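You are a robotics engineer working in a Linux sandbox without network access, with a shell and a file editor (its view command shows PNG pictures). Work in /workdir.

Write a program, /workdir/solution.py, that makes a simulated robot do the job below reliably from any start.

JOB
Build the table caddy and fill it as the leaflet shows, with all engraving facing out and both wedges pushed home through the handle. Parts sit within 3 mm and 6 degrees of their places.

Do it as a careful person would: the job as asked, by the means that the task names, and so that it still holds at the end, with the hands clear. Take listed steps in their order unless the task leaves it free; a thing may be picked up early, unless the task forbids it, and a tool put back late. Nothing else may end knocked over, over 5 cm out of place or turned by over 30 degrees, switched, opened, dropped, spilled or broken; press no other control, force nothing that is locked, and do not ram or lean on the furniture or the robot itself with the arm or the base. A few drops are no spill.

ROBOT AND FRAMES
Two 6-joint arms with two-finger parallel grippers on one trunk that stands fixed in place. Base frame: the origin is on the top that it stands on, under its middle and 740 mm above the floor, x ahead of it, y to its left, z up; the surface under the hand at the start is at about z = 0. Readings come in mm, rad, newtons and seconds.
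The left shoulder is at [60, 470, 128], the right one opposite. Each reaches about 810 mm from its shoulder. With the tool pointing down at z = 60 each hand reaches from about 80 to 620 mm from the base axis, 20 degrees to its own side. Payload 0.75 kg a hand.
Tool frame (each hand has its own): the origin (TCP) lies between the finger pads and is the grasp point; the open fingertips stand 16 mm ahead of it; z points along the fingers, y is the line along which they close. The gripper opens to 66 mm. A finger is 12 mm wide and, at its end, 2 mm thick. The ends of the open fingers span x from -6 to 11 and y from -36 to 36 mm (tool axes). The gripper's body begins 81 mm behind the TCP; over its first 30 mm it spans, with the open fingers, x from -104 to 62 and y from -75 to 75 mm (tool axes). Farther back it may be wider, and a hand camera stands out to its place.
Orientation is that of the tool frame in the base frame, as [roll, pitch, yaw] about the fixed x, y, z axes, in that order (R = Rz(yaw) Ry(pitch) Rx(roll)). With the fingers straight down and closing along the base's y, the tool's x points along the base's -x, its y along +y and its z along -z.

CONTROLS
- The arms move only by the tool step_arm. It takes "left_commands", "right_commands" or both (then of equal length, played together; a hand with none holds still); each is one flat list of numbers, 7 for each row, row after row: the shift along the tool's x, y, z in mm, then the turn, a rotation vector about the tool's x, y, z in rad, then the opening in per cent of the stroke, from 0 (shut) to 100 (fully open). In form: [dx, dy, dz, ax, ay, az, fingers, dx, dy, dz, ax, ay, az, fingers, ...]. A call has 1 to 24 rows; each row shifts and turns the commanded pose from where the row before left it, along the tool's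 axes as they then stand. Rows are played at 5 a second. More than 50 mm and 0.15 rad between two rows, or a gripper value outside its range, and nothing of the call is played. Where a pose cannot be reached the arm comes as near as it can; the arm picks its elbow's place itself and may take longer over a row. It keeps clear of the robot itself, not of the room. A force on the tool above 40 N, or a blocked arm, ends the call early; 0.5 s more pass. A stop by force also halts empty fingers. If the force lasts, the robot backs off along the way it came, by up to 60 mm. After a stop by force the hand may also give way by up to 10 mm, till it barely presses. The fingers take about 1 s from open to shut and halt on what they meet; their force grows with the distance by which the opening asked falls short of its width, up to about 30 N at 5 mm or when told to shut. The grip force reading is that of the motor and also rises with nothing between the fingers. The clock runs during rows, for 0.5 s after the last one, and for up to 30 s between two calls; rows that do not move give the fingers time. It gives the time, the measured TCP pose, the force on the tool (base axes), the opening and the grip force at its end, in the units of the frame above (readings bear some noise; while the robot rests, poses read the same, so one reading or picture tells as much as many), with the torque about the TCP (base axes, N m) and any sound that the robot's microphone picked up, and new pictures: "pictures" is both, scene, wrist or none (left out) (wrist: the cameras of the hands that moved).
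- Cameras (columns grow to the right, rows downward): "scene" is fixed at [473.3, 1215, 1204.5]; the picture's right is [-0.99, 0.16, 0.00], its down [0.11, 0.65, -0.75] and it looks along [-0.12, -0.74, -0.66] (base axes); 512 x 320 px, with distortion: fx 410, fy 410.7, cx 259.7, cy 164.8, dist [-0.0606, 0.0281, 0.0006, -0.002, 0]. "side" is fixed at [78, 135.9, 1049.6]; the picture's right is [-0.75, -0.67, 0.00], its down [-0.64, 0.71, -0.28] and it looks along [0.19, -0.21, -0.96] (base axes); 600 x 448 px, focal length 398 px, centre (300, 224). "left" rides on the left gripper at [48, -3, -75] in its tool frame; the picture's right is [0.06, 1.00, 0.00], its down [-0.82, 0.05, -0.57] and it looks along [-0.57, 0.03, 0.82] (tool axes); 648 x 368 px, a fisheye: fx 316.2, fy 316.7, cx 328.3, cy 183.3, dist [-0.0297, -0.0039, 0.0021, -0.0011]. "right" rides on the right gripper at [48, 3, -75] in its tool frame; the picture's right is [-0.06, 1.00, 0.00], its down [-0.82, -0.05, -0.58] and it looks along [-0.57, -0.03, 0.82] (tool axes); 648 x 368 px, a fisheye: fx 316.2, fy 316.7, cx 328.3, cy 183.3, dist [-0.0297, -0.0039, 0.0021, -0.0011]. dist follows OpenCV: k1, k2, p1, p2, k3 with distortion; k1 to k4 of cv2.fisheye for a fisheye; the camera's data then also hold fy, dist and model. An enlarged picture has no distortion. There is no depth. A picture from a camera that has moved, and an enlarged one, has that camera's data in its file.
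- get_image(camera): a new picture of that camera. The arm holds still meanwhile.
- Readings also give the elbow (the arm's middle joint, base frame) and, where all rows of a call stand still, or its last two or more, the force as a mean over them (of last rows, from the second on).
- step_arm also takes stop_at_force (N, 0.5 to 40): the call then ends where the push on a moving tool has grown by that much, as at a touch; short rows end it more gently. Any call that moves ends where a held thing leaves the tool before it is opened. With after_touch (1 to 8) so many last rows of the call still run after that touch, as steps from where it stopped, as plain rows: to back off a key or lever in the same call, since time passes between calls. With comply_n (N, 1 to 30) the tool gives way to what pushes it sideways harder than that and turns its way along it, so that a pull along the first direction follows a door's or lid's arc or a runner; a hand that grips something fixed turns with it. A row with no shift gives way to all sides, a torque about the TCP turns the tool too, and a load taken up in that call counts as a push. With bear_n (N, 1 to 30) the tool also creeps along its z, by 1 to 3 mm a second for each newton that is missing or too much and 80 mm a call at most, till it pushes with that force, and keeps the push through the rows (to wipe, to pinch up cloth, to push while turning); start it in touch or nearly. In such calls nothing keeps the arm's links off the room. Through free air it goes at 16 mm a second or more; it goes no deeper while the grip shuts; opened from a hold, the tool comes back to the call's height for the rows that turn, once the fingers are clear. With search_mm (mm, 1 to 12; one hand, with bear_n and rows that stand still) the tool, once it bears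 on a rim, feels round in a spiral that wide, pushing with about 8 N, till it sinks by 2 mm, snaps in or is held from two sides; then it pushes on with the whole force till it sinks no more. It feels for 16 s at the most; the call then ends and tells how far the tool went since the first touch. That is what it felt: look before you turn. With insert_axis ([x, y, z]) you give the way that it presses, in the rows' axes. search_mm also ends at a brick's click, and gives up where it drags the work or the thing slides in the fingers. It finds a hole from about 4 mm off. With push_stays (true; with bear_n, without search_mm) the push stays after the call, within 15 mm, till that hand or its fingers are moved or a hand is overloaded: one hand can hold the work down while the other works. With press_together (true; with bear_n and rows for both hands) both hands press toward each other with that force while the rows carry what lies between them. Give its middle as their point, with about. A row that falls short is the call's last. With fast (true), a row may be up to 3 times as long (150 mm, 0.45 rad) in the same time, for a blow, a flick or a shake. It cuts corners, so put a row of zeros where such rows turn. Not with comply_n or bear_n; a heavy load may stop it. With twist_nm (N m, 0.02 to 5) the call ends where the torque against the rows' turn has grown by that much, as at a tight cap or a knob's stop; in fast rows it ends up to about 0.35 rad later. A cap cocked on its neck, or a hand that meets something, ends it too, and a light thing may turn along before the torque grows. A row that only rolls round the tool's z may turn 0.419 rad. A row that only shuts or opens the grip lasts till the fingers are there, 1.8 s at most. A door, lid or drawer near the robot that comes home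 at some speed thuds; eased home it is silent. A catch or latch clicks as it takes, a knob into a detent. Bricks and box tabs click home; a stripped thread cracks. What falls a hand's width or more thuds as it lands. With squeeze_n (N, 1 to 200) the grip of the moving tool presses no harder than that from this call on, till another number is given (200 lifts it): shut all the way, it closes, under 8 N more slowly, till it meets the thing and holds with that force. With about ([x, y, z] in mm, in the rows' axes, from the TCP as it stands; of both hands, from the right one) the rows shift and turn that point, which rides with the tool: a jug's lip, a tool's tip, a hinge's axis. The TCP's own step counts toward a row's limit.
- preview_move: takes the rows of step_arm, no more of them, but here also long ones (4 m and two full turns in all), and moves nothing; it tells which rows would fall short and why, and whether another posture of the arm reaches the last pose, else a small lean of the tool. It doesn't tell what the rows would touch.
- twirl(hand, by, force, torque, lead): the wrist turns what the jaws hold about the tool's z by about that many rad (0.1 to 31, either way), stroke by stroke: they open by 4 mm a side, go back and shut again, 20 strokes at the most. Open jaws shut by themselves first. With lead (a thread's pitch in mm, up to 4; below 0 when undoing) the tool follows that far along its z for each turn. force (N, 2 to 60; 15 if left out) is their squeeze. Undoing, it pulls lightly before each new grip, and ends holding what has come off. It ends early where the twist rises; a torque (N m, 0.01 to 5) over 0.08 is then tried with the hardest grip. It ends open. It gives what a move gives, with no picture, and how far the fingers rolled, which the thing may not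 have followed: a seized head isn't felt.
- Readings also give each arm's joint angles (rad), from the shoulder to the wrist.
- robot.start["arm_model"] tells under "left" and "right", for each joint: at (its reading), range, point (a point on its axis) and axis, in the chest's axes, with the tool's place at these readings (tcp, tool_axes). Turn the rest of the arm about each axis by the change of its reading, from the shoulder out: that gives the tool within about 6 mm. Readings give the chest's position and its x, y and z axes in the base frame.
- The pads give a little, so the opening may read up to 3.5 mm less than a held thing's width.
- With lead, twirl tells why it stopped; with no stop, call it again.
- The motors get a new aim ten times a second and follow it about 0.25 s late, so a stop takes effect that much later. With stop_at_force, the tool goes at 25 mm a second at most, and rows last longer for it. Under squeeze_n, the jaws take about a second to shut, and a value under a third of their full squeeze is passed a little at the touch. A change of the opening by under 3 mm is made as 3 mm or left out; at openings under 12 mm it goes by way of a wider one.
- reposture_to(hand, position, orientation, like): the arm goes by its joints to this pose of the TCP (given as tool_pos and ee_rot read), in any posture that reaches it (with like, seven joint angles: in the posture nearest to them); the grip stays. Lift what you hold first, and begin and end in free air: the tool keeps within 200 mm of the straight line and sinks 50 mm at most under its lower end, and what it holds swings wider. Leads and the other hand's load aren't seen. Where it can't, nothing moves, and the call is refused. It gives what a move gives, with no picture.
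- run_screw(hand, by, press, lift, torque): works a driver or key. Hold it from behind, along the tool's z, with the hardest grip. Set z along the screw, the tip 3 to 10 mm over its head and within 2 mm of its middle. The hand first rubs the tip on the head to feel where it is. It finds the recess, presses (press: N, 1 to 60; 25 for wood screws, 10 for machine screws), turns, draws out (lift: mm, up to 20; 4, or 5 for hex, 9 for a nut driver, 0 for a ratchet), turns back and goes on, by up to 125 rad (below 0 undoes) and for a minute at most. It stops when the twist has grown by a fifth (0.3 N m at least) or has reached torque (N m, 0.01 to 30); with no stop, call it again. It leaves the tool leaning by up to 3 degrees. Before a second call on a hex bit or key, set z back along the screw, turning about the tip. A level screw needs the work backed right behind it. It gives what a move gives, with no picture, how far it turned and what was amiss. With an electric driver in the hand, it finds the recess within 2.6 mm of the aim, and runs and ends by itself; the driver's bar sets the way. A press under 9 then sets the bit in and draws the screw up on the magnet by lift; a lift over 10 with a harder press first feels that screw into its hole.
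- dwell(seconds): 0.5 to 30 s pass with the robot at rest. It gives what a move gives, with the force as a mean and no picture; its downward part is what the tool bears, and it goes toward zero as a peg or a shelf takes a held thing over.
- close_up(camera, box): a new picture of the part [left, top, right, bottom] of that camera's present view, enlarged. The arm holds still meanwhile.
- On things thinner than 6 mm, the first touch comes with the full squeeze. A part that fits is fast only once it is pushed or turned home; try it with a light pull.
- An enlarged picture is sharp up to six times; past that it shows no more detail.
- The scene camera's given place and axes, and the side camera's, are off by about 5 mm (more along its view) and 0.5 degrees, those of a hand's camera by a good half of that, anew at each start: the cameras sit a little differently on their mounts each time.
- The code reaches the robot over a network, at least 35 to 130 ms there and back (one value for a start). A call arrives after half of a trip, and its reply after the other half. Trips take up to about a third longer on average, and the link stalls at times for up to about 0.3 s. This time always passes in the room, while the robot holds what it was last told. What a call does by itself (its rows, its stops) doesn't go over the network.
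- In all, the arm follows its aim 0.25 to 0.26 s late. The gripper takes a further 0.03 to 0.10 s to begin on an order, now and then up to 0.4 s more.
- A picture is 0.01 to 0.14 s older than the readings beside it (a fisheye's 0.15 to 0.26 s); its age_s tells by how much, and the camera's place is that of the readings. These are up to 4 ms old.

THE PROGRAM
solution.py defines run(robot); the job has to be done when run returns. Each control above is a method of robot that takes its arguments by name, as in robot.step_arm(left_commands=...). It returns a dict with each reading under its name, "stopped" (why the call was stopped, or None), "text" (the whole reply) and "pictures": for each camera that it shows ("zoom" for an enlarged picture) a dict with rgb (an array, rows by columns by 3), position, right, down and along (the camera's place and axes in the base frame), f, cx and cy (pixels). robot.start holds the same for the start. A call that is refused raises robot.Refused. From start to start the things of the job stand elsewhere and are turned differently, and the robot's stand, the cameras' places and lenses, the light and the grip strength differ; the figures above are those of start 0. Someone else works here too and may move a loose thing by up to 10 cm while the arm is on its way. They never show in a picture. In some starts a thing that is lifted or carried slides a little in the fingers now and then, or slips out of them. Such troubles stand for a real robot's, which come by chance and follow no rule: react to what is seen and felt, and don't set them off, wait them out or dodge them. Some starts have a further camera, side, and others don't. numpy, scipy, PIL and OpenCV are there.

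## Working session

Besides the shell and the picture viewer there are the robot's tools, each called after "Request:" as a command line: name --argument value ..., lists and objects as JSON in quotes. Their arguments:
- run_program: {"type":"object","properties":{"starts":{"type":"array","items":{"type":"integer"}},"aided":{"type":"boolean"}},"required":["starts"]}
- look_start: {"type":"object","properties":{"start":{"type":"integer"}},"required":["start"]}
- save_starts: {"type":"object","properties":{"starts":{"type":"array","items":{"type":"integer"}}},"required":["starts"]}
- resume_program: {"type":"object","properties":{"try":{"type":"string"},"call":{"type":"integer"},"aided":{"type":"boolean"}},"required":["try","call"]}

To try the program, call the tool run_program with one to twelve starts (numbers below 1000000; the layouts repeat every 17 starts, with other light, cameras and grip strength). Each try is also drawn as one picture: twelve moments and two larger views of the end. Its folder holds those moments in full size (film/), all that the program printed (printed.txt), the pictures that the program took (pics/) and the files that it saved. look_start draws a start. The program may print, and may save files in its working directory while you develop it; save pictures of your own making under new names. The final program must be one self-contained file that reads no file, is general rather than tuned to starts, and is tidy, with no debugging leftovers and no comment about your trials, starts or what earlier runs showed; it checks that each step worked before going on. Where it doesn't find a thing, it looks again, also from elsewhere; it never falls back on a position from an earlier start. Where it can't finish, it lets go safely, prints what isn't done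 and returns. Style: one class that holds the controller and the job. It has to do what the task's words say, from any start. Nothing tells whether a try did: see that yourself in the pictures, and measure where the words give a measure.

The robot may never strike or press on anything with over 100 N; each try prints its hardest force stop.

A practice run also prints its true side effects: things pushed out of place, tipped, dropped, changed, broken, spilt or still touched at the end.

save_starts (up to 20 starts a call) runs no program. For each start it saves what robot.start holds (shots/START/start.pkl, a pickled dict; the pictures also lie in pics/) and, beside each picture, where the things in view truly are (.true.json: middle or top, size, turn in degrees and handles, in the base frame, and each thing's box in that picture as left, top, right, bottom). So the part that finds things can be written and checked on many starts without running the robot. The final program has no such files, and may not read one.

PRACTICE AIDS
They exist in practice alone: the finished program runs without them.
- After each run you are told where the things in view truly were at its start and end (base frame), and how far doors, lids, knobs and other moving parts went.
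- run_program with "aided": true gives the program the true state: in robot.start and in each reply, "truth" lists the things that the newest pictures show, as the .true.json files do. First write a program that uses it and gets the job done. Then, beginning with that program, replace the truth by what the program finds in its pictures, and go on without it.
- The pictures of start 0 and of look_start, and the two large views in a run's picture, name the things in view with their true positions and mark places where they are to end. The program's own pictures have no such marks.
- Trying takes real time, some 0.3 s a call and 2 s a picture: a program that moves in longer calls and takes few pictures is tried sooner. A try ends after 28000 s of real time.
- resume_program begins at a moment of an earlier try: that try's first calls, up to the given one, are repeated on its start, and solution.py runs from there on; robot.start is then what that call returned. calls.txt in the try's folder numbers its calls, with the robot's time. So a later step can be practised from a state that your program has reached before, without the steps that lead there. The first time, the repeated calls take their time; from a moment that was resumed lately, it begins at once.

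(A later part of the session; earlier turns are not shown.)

```bash
cd /workdir && cat src/d_estimate.py src/e_motion.py
```

```text
class CaddyJob:
    """The controller of both arms, and the job that it does."""

    def __init__(self, robot):
        self.robot, self.troubles = robot, (RuntimeError, ValueError, robot.Refused)
        self.random = np.random.default_rng(0)
        self.things, self.slots = {}, {}
        self.state, self.cov = np.zeros(0), np.zeros((0, 0))
        self.read, self.anchor, self.joints, self.loads, self.mount, self.lens = {}, {}, {}, {}, {}, {}
        self.opening, self.grasp, self.source, self.snags = {hand: STROKE for hand in HANDS}, {}, None, []
        self.trim = {hand: np.zeros(6) for hand in HANDS}
        self.adrift, self.missing, self.scans, self.unexplored = set(), set(), [], dict(UNEXPLORED)
        self.tries, self.unsteady, self.doubted = dict.fromkeys(HANDLING, 0), {*IN_RACK, "deck"}, []
        for hand in HANDS:
            self.reserve(hand, [2.2 * DEG] * 6 + [0, 0.6 * DEG, 0.8 * DEG, 4 * DEG, 4 * DEG, 0])
            self.state[self.slots[hand]][6:] = np.array([0, 1, 0.6, 6, 6, 0]) * DEG
            self.reserve(hand + " play", PLAY)
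        self.take(robot.start)
        self.aim = dict(self.read)
        for hand in HANDS:
            self.mount[hand] = inv(self.read[hand]) @ camera_pose(robot.start["pictures"][hand])
            self.lens[hand] = make_lens(robot.start["pictures"][hand])
            self.put(hand + " camera", self.mount[hand], spread(3, 3, 3, 0.3, 0.3, 0.3), hand)

    # ------------------------------------------------------------ the estimate

    def reserve(self, name, doubt):
        """Gives a name its own part of the state, or starts that part afresh."""
        if name not in self.slots:
            self.slots[name] = slice(len(self.state), len(self.state) + len(doubt))
            self.state, self.cov = np.pad(self.state, (0, len(doubt))), np.pad(self.cov, (0, len(doubt)))
        part = self.slots[name]
        self.state[part] = self.cov[part] = self.cov[:, part] = 0
        self.cov[part, part] = np.diag(np.square(doubt))

    def put(self, name, T, doubt, parent=None):
        """Takes a thing to be at T in its parent's frame, give or take the doubt."""
        self.things[name] = Record(pose=T, parent=parent, shape=SHAPES.get(name), lead=0.03)
        self.reserve(name, doubt)

    def relative(self, name, frame):
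        return inv(self.where(frame)) @ self.where(name)

    def loosen(self, name, doubt, frame=None):
        """Adds to the doubt about a thing. The doubt is given in some frame, or else in its own."""
        root = np.diag(doubt) if frame is None else adjoint(inv(self.where(name)) @ frame) * doubt
        self.cov[self.slots[name], self.slots[name]] += root @ root.T

    def unsettle(self, name, share=1.0):
        """Allows for a thing having slid without notice: in the fingers, in its slot, or on the table."""
        parent = self.things[name].parent
        if parent in HANDS:
            self.loosen(name, share * spread(4, 0.2, 5, 1.5, 4, 0.6), self.where(parent) @ shift(z=TIP - 8))
        elif parent and SHAPES[name].flat and name != "deck":
            self.loosen(name, share * spread(*np.abs(HANDLING[name].back) + [1, 1, 0.5], 2, 0.3, 1))
        else:
            doubt = spread(0.7, 0.7, 2, 1, 1, 0.3) if parent else spread(5, 5, 0, 0, 0, 2)
            self.loosen(name, share * doubt, shift(*self.where(name)[:3, 3]))

    def take(self, reply):
        """Notes a reply's readings."""
        self.reply = reply
        for hand in HANDS:
            R = Rotation.from_euler("xyz", reply[hand + "_ee_rot"]).as_matrix()
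            self.note(hand, pose(R, reply[hand + "_tool_pos"]))

    def note(self, hand, T, least=40.0):
        """Notes a tool's reading. What the calibration leaves unexplained fades as the arm moves."""
        moved = span(self.anchor.setdefault(hand, T), T)
        if moved > least:
            keep, part, self.anchor[hand] = min(np.exp(-moved / 200), 0.97), self.slots[hand + " play"], T
            self.state[part] *= keep
            self.cov[part] *= keep
            self.cov[:, part] *= keep
            self.loosen(hand + " play", PLAY * np.sqrt(1 - keep ** 2))
        self.read[hand], self.joints[hand] = T, arm_joints(hand, T)
        frames = arm_frames(hand, self.joints[hand])
        self.loads[hand] = joint_loads(frames, joint_twists(frames))

    def true_joints(self, hand, state=None):
        errors = (self.state if state is None else state)[self.slots[hand]]
        return self.joints[hand] + errors[:6] + errors[6:] * self.loads[hand]

    def where(self, name, state=None):
        """The pose of a thing, or of a hand's tool."""
        state = self.state if state is None else state
        if name in HANDS:
            return arm_frames(name, self.true_joints(name, state))[-1] @ screw(state[self.slots[name + " play"]])
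        thing = self.things[name]
        T = thing.pose @ screw(state[self.slots[name]])
        return self.where(thing.parent, state) @ T if thing.parent else T

    def sway(self, name, state):
        """How a thing's twist about the base's origin depends on the state."""
        if name in HANDS:
            slope, own = np.zeros((6, len(state))), name + " play"
            twists = joint_twists(arm_frames(name, self.true_joints(name, state)))
            slope[:, self.slots[name]] = np.hstack([twists, twists * self.loads[name]])
        else:
            parent, own = self.things[name].parent, name
            slope = self.sway(parent, state) if parent else np.zeros((6, len(state)))
        slope[:, self.slots[own]] = adjoint(self.where(name, state))
        return slope

    def arm(self, hand, state=None):
        """The (pose, solids) pairs of an arm, the fingers first."""
        return (gripper(self.where(hand, state), self.reply[hand + "_opening"])
                + links(hand, self.true_joints(hand, state)))

    def visible_edges(self, view, names, state):
        """For each thing, the edges that nothing hides, in the thing's own frame."""
        camera = self.where(view.hand + " camera", state)
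        eye, shown = camera[:3, 3], {}
        poses = {name: self.where(name, state) for name, thing in self.things.items() if thing.shape}
        shapes = {name: self.things[name].shape for name in poses}
        arms = [placed(*part) for part in self.arm(view.hand, state)[:2] + self.arm(OTHER[view.hand], state)]
        for name in names:
            shape, T = shapes[name], poses[name]
            edges = (plate_edges if shape.flat else round_edges)(shape, apply(inv(T), eye))
            points = apply(T, edges[0])
            local = apply(inv(camera), points)
            keep = np.flatnonzero((local[:, 2] > 20) & (points[:, 2] > -20) & in_frame(view, project(view, local)))
            solids = arms + [placed(poses[n], s.solids) for n, s in shapes.items() if n != name and not s.flat]
            if len(keep):
                keep = keep[~blocked(np.vstack(solids), eye, points[keep], 1.0)]
            if len(keep) and "racks" in poses and abs(T[2, 2]) < 0.7:
                beyond = points[keep] + 3 * (points[keep] - eye)
                backed = blocked(placed(poses["racks"], shapes["racks"].solids), eye, beyond, 1.0)
                keep = keep[~backed | (edges[3][keep] != FACE_ON_GROUND)]
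            for other, plate_shape in shapes.items():
                if other != name and plate_shape.flat and len(keep):
                    sight = plate_shape, apply(inv(poses[other]), eye), apply(inv(poses[other]), points[keep])
                    before, behind = plate_cuts(*sight, 0.5)
                    lost = before | behind & (edges[3][keep] == FACE_ON_GROUND)
                    if name == "pepper" and other in ("deck", *WEDGES):  # It is as dark as their holes and rims.
                        lost |= plate_cuts(*sight, 25)[1] & ~plate_cuts(*sight, -2)[1]
                    keep = keep[~lost]
            if len(keep) >= 8:
                shown[name] = [column[keep] for column in edges]
        return shown

    def relate(self, view, shown, state):
        """The edges in the camera's frame, and how the things' twists there depend on the state."""
        camera = view.hand + " camera"
        back, own = inv(self.where(camera, state)), self.sway(camera, state)
        points, tangents, outward, slopes = [], [], [], []
        for name, (P, T, N, _) in shown.items():
            D = back @ self.where(name, state)
            points.append(apply(D, P))
            tangents.append(T @ D[:3, :3].T)
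            outward.append(N @ D[:3, :3].T)
            slopes.append(adjoint(back) @ (self.sway(name, state) - own))
        owner = np.repeat(np.arange(len(shown)), [len(P) for P in points])
        kinds = np.concatenate([edges[3] for edges in shown.values()])
        return np.vstack(points), np.vstack(tangents), np.vstack(outward), kinds, owner, np.vstack(slopes)

    def rough_fit(self, view, names):
        """The likely state whose outlines lie nearest to the picture's edges, found by sampling."""
        shown = self.visible_edges(view, names, self.state)
        if not shown:
            return self.state
        points, tangents, outward, kinds, owner, slopes = self.relate(view, shown, self.state)
        usable = [np.flatnonzero((owner == k) & np.isin(kinds, (FACE_ON_RIM, FACE_ON_GROUND, BODY)))
                  for k in range(len(shown))]
        tints = [TINTS.get(name) if len(index) > 12 else None for name, index in zip(shown, usable)]
        usable = [index if len(index) > 12 else np.flatnonzero((owner == k) & (kinds != RIM_ON_GROUND))
                  for k, index in enumerate(usable)]
        total = sum(map(len, usable))
        if total < 8:
            return self.state
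        pick = np.concatenate([index[::min(total // 120, len(index) // 25) + 1] for index in usable])
        view.edges.update({tint: edge_distances(edge_sectors(view, tint)) for tint in set(tints) - set(view.edges)})
        maps = np.vstack(list(view.edges.values()))
        points, owner = points[pick], owner[pick]
        normals = edge_lines(view, points, tangents[pick], outward[pick])[1]
        sectors = np.round(np.arctan2(normals[:, 1], normals[:, 0]) * 8 / np.pi).astype(int) % 16
        sectors += 16 * np.array([list(view.edges).index(tint) for tint in tints])[owner]
        values, vectors = np.linalg.eigh(slopes @ self.cov @ slopes.T)
        basis = self.cov @ slopes.T @ vectors / np.sqrt(np.maximum(values, 1e-12))
        twists = (slopes @ basis).reshape(len(shown), 6, -1)[owner]
        moves = (twists[:, :3] + np.cross(twists[:, 3:], points[:, :, None], axis=1)).astype(np.float32)
        draws = self.random.normal(size=(3000, basis.shape[1])) * np.linspace(0, 1.4, 3000)[:, None] ** 0.5
        for limit in np.array([14, 10, 7, 5, 3]) * max(1, view.focal[0] / 450):
            moved = points.astype(np.float32) + np.moveaxis(moves @ draws.T.astype(np.float32), 2, 0)
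            index = np.clip(project(view, moved) + 0.5, 0, view.size - 1).astype(int)
            cost = np.minimum(maps[sectors, index[..., 1], index[..., 0]].astype(float) / limit, 1).mean(1)
            elite = draws[np.argsort(cost + 0.002 * np.square(draws).sum(1))[:20]]
            parents = elite[self.random.integers(0, [[6], [20], [20]], (3, 800))]
            draws = np.vstack([elite, parents[0] + 0.6 * (parents[1] - parents[2])
                               + 0.01 * limit * self.random.normal(size=parents[0].shape)])
        return self.state + basis @ elite[0]

    def fit(self, view, names, rough=False):
        """Fits outlines to a picture. Gives the new state and covariance, and the share of edges found."""
        state = self.rough_fit(view, names) if rough else self.state
        first, slack = 7 * max(1, view.focal[0] / 450), {}
        for step, reach in enumerate((first, first * 0.7, first * 0.5, 2.5, 2.5)):
            if step % 2 == 0:
                shown = self.visible_edges(view, names, state)
                if not shown:
                    return Record(state=self.state, cov=self.cov, found=0, share={}, count={})
            points, tangents, outward, kinds, owner, slopes = self.relate(view, shown, state)
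            extra = np.array([slack.get(name, np.zeros(6)) for name in shown])
            points = points + extra[owner, :3] + np.cross(extra[owner, 3:], points)
            pixels, normals, gradients = edge_lines(view, points, tangents, outward)
            offsets, clarity = seek_edges(view, pixels, normals, kinds, reach)
            rows = np.zeros((len(points), len(slopes)))
            rows[np.arange(len(points))[:, None], 6 * owner[:, None] + np.arange(6)] = np.c_[
                gradients, np.cross(points, gradients)]
            scale = np.linalg.norm(gradients, axis=1)
            trust = clarity * TRUST[kinds] / (0.3 + 0.08 * scale ** 2)
            noise = block_diag(*(sight_noise(points[owner == k].mean(0)) for k in range(len(shown))))
            link = self.cov @ slopes.T
            prior, done, misses = slopes @ link + noise, slopes @ (state - self.state) + extra.ravel(), offsets
            for _ in range(4):
                weights = trust / (1 + (misses / (0.3 * reach + 0.1 * scale)) ** 2) ** 2
                information = rows.T @ (rows * weights[:, None])
                gain = np.linalg.inv(np.eye(len(slopes)) + information @ prior)
                pull = gain @ (rows.T @ (weights * offsets) + information @ done)
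                misses = offsets - rows @ (prior @ pull - done)
            state, slack = self.state + link @ pull, dict(zip(shown, (noise @ pull).reshape(-1, 6)))
        cov = self.cov - link @ gain @ information @ link.T
        found = (clarity > 0.3) & (np.abs(misses) < 0.8 + np.where(kinds < BODY, 0.25, 0.55) * scale)
        return Record(state=state, cov=(cov + cov.T) / 2, found=found.sum(),
                      share={n: np.average(found[owner == k], weights=TRUST[kinds][owner == k])
                             for k, n in enumerate(shown)},
                      count={n: len(edges[0]) for n, edges in shown.items()})

    def snap(self, hand, points=None):
        """A picture from a hand's camera: the whole of it, or enlarged around some points."""
        if points is None:
            picture = self.robot.get_image(camera=hand)["pictures"][hand]
        else:
            whole = self.lens[hand]
            pixels = np.clip(project(whole, apply(inv(self.where(hand + " camera")), points)), 0, whole.size)
            low, high = pixels.min(0), pixels.max(0)
            half = np.clip((high - low).max() / 2 + 10, 60, whole.size[1] / 2)
            middle = np.clip((low + high) / 2, half, whole.size - half)
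            box = np.r_[middle - half, middle + half].tolist()
            picture = self.robot.close_up(camera=hand, box=box)["pictures"]["zoom"]
        self.note(hand, camera_pose(picture) @ inv(self.mount[hand]), 0.4)
        self.note(OTHER[hand], self.read[OTHER[hand]], 0.4)
        return make_view(picture, hand)

    def match(self, view, names, rough=False):
< truncated lines 246-267 >
...f.where(name), s.points) for name in names for s in SHAPES[name].solids])

    # ------------------------------------------------------------ planning

    def motor_joints(self, hand, q):
        """The readings at which the joints truly stand at q."""
        frames, errors = arm_frames(hand, q), self.state[self.slots[hand]]
        return q - errors[:6] - errors[6:] * joint_loads(frames, joint_twists(frames))

    def reach(self, hand, T):
        """The joint angles for a tool pose, or None where it is out of reach."""
        q = arm_joints(hand, T)
        motor = q - self.state[self.slots[hand]][:6]
        return q if q[2] > JOINT_LOW[2] and (motor > JOINT_LOW).all() and (motor < JOINT_HIGH).all() else None

    def carried(self, by):
        """The things that go along with a hand or with another thing."""
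        own = [name for name, thing in self.things.items() if thing.shape and thing.parent == by]
        return own + [name for other in own for name in self.carried(other)]

    def scene(self, ignore):
        """The (pose, solids) pairs of all that stands on the table."""
        return STAND + [(self.where(name), thing.shape.solids)
                        for name, thing in self.things.items() if thing.shape and name not in ignore]

    def obstacles(self, hand, ignore=(), other_arm=True):
        """Everything that this arm must keep off."""
        scene = gather(TABLE + self.scene([*ignore, *self.carried(hand)])
                       + [(np.eye(4), [zone]) for zone in self.unexplored.values()])
        if other_arm:
            scene.planes = np.vstack([scene.planes, gather(self.arm(OTHER[hand])).planes - [0, 0, 0, ARM_MARGIN]])
        return scene

    def body(self, hand):
        """The gripper in the tool's frame, with what it holds."""
        return gather(gripper(np.eye(4), self.reply[hand + "_opening"])
                      + [(self.relative(name, hand), SHAPES[name].solids) for name in self.carried(hand)])

    def clearance(self, hand, q, body, scene):
        frames = arm_frames(hand, q)
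        cloud = np.vstack([apply(frames[6], body.points), apply(frames[1], UPPER_ARM[0].points),
                           apply(frames[2], LOWER_ARM[0].points)])
        around = apply(inv(frames[6]), scene.points)
        around = around[((around > body.points.min(0) - 30) & (around < body.points.max(0) + 30)).all(1)]
        return min(distances(scene.planes, cloud).min(), distances(body.planes, around).min(initial=np.inf))

    def room_at(self, hand, T, body, scene):
        q = self.reach(hand, T)
        return -np.inf if q is None else self.clearance(hand, q, body, scene)

    def raised(self, hand, T, rise):
        """Joint angles for a pose higher up, drawn in towards the shoulder as far as that takes."""
        inward = unit((SHOULDER[hand] - T[:3, 3]) * [1, 1, 0])
        for draw in (0, 25, 50, 90, 140):
            q = self.reach(hand, shift(*(inward * draw + [0, 0, rise])) @ T)
            if q is not None:
                return q
        return None

    def route(self, hand, goal, margin=MARGIN):
        """Joint angles along a free way to a tool pose, or None."""
        here, start, end = self.where(hand), self.true_joints(hand), self.reach(hand, goal)
        body, scene = self.body(hand), self.obstacles(hand)
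        if end is None or self.clearance(hand, end, body, scene) < 0:
            return None
        ends = [(q, self.clearance(hand, q, body, scene) - 2) for q in (start, end)]

        def free(q):
            need = min(margin, *(room + 0.15 * np.abs((q - other) * LEVERS).max() for other, room in ends))
            return self.clearance(hand, q, body, scene) >= need

        def between(a, b):
            return np.linspace(a, b, int(np.abs((b - a) * LEVERS).max() / 12) + 2)[1:]

        def joined(a, b):
            steps = between(a, b)
            return all(free(q) for k in (3, 1, 4, 2, 0) for q in steps[k::5])

        if joined(start, end):
            return [start, *between(start, end)]
        nodes = [self.raised(hand, T, rise) for T in (here, goal) for rise in (30, 60, 110, 180)]
        nodes += [self.reach(hand, T @ shift(z=-back)) for T in (here, goal) for back in (30, 70, 130)]
        nodes = [q for q in nodes + [self.reach(hand, PARKED[hand]), (start + end) / 2] if q is not None]
        for a, b in self.random.integers(len(nodes), size=(70, 2)):
            q = (nodes[a] + nodes[b]) / 2 + self.random.normal(size=6) * [0.25, 0.2, 0.2, 0.2, 0.2, 0.4]
            nodes.append(np.clip(q, JOINT_LOW + 0.1, JOINT_HIGH - 0.1))
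        nodes = np.array([start, end] + list(filter(free, nodes)))
        lengths, sound = np.linalg.norm((nodes[:, None] - nodes) * LEVERS, axis=2) + 30, set()
        for _ in range(400):
            before, chain = dijkstra(lengths, indices=1, return_predecessors=True)[1], [0]
            if before[0] < 0:
                return None
            while chain[-1] != 1:
                chain.append(before[chain[-1]])
            for a, b in zip(chain, chain[1:]):
                if (a, b) not in sound and not joined(nodes[a], nodes[b]):
                    lengths[a, b] = lengths[b, a] = np.inf
                    break
                sound.add((a, b))
            else:
                return [start] + [q for a, b in zip(chain, chain[1:]) for q in between(nodes[a], nodes[b])]
        return None

    # ------------------------------------------------------------ moving

    def command(self, hand, T):
        """The pose to command for the tool to be truly at T."""
        q = arm_joints(hand, T @ inv(screw(self.state[self.slots[hand + " play"]])))
        return arm_frames(hand, self.motor_joints(hand, q))[-1]

    def play(self, hand, aims, rest=0, **options):
        """Commands poses one after the other, then rests for some rows."""
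        rows, last = [], self.aim[hand]
        for aim in aims:
            step = gap(last, aim)
            count = int(max(np.linalg.norm(step[:3]) / 48, np.linalg.norm(step[3:]) / 0.145)) + 1
            rows += [blend(last, aim, (k + 1) / count) for k in range(count)]
            last = aim
        rows += [last] * rest
        for k in range(0, len(rows), 24):
            numbers = []
            for aim in rows[k:k + 24]:
                step = gap(self.aim[hand], aim)
                step = np.r_[step[:3].round(1), step[3:].round(4)]
                numbers += [*step.tolist(), float(100 * self.opening[hand] / STROKE)]
                self.aim[hand] = self.aim[hand] @ pose(rot(step[3:]), step[:3])
            self.take(self.robot.step_arm(**{hand + "_commands": numbers}, **options))
            if "short" in self.reply["text"]:
                self.adrift.add(hand)
            if self.reply["stopped"] or span(self.aim[hand], self.read[hand]) > 60:
                self.aim[hand] = self.read[hand]
                self.adrift.add(hand)
                raise RuntimeError(f"the {hand} arm was stopped: {self.reply['stopped']}")
            if any(self.carried(either) and not self.holds(either) for either in HANDS):
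                raise RuntimeError("a thing has left the fingers")

    def realign(self, hand):
        """Rows go on from the robot's own aim, which a stop or a release may shift. This sets it anew."""
        T = self.aim[hand]
        try:
            self.take(self.robot.reposture_to(
                hand=hand, position=T[:3, 3].tolist(), like=list(self.reply[hand + "_joint angles"]),
                orientation=Rotation.from_matrix(T[:3, :3]).as_euler("xyz").tolist()))
            self.adrift.discard(hand)
        except self.robot.Refused:
            self.adrift.add(hand)

    def travel(self, hand, goal, rest=2, path=None):
        """Moves the tool to a pose through free air."""
        for margin in (MARGIN, MARGIN / 2, MARGIN / 2, MARGIN / 3):
            path = path or self.route(hand, goal, margin)
        if path is None:
            raise RuntimeError(f"no free way for the {hand} arm")
        if hand in self.adrift:
            self.realign(hand)
        self.trim[hand] = np.zeros(6)
        poses = [arm_frames(hand, q)[-1] for q in path]
        steps = [gap(A, B) for A, B in zip(poses, poses[1:])]
        times = np.cumsum([0] + [max(np.linalg.norm(s[:3]) / 40, np.linalg.norm(s[3:]) / 0.13) for s in steps])
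        count = int(times[-1] * 1.15) + 2
        phase = np.arange(1, count + 1) / count
        moments = (phase - 0.1 * np.sin(2 * np.pi * phase)) * times[-1]
        joints = np.array([np.interp(moments, times, column) for column in np.transpose(path)]).T
        self.play(hand, [self.command(hand, arm_frames(hand, q)[-1]) for q in joints], rest)
        if hand in self.adrift or span(self.aim[hand], self.read[hand]) > 25:
            self.realign(hand)
        self.open_wide(hand)

    def room(self, hand):
        return self.clearance(hand, self.true_joints(hand), self.body(hand), self.obstacles(hand))

    def lift_clear(self, hand):
        """Raises a hand until what it holds is off all else."""
        for _ in range(3):
            higher = shift(z=30) @ self.where(hand)
            if self.room(hand) < 4 and self.reach(hand, higher) is not None:
                self.slide(hand, higher, 8)

    def open_wide(self, hand):
        """Takes empty fingers out of the camera's view, if they have the room."""
        if self.opening[hand] < STROKE and not self.carried(hand) and self.clearance(
                hand, self.true_joints(hand), empty_gripper(STROKE), self.obstacles(hand)) > 8:
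            self.grip(hand, STROKE, 3, squeeze_n=200)

    def park(self, hand):
        if span(self.where(hand), PARKED[hand]) > 60:
            self.travel(hand, PARKED[hand], 0)

    def trimmed(self, hand, T):
        """The joint angles to command so that the tool, held back by friction, comes to rest at T."""
        return arm_joints(hand, self.command(hand, T)) + self.trim[hand]

    def slide(self, hand, goal, pace=10.0, rest=0, **options):
        """Moves the tool straight to a pose."""
        start, end = self.aim[hand], arm_frames(hand, self.trimmed(hand, goal))[-1]
        count = int(span(start, end) / pace) + 1
        self.play(hand, [blend(start, end, (k + 1) / count) for k in range(count)], rest, **options)

    def ease(self, hand, goal, strain=7.0):
        """Moves the tool to a pose bit by bit, and gives up where it is held back by more than the strain."""
        start, end = self.aim[hand], arm_frames(hand, self.trimmed(hand, goal))[-1]
        way, count = unit((end - start)[:3, 3]), int(span(start, end) / 7) + 1
        strain += (end - self.command(hand, goal))[:3, 3] @ way
        for k in range(count):
            self.play(hand, [blend(start, end, (k + share) / count) for share in (0.5, 1)], k == count - 1)
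            if (self.aim[hand] - self.read[hand])[:3, 3] @ way > strain:
                return False
        return True

    def run_in(self, hand, goal, back):
        """Backs off and comes in again. Every joint comes from afar, so its friction acts the same each time."""
        start = arm_joints(hand, shift(*back) @ goal) - arm_joints(hand, goal)
        start = np.where(np.abs(start) > np.abs(RUN_UP) / 2, np.sign(start), np.sign(RUN_UP)) * np.maximum(
            np.abs(start), np.abs(RUN_UP))
        start[1] = min(start[1], RUN_UP[1])
        q = self.trimmed(hand, goal)
        self.play(hand, [arm_frames(hand, q + start * share)[-1]
                         for share in (0.35, 0.7, 1, 1, 0.8, 0.6, 0.4, 0.2, 0)], 2)

    def miss(self, hand, goal, back, points):
        """How far points of the tool's frame lie from where they should. Along the way back it counts less."""
        errors = apply(self.where(hand), points) - apply(goal, points)
        along = errors @ unit(back)
        return max(np.linalg.norm(errors - np.outer(along, unit(back)), axis=1).max(), np.abs(along).max() / 3)

    def settle(self, hand, goal, back, points, tolerance, runs=5):
        """Runs in to a pose again and again, each time aiming off by what the run before missed."""
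        for run in range(runs):
            tried = self.trim[hand].any()
            target = goal if tried else shift(*10 * unit(back)) @ goal
            self.run_in(hand, target, back)
            miss = self.miss(hand, target, back, points)
            if tried and miss < tolerance * (1 + 0.1 * run):
                break
            self.correct(hand, target, 0.4 if tried and miss < 3 else 1)

    def correct(self, hand, goal, share):
        """Aims off by a share of what the tool now misses."""
        error = arm_joints(hand, goal) - arm_joints(hand, self.where(hand))
        self.trim[hand] = np.clip(self.trim[hand] + share * error, -3 * DEG, 3 * DEG)

    def dipped(self, hand, T, point, depth):
        """A tool pose after the shoulder alone has lowered a point of the tool's frame."""
        q = arm_joints(hand, T)
        q[1] += depth / np.linalg.norm((apply(T, point) - SHOULDER[hand])[:2])
        return arm_frames(hand, q)[-1] @ inv(arm_frames(hand, arm_joints(hand, T))[-1]) @ T

    def grip(self, hand, opening, rows=3, **options):
        self.opening[hand] = opening
        self.play(hand, [], rows, **options)

    # ------------------------------------------------------------ looking

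    def viewpoint(self, hand, target, bearing, tilt, distance, roll):
        """The tool pose from which the hand's camera has a point ahead of the fingers."""
        sight = pose(None, target) @ turn("z", bearing) @ turn("y", -tilt) @ turn("z", roll) @ DOWN
        return sight @ shift(z=-distance) @ turn("y", 20) @ shift(*-self.mount[hand][:3, 3])

    def watch(self, hand, points, bearing, tilt, distance, roll=0.0, ignore=()):
        """Brings a hand's camera to where it has a clear view of some points, near the view asked for."""
        target, wish = (points.min(0) + points.max(0)) / 2, np.array([bearing, tilt, distance, roll])
        body, scene = self.body(hand), self.obstacles(hand)
        screens = gather(self.scene([*ignore, *self.carried(hand)]) + self.arm(OTHER[hand])).planes
        sparse, choices = points[::len(points) // 40 + 1], []
        for k in range(160):
            change = self.random.normal(size=4) * k / 80
            T = self.viewpoint(hand, target, *(wish + change * [25, 12, 40, 35]))
            if self.room_at(hand, T, body, scene) > MARGIN:
                hidden = blocked(screens, apply(T, self.mount[hand][:3, 3]), sparse, -1.0).mean()
                choices.append((np.linalg.norm(change) + 6 * hidden, k, T))
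            if choices and min(choices)[0] < k / 60:
                break
        for _, _, T in sorted(choices)[:3]:
            path = self.route(hand, T)
            if path:
                self.travel(hand, T, 3, path)
                return True
        return False

    def look(self, hand, names, points=None, rough=False):
        return self.match(self.snap(hand, points), names, rough)
```

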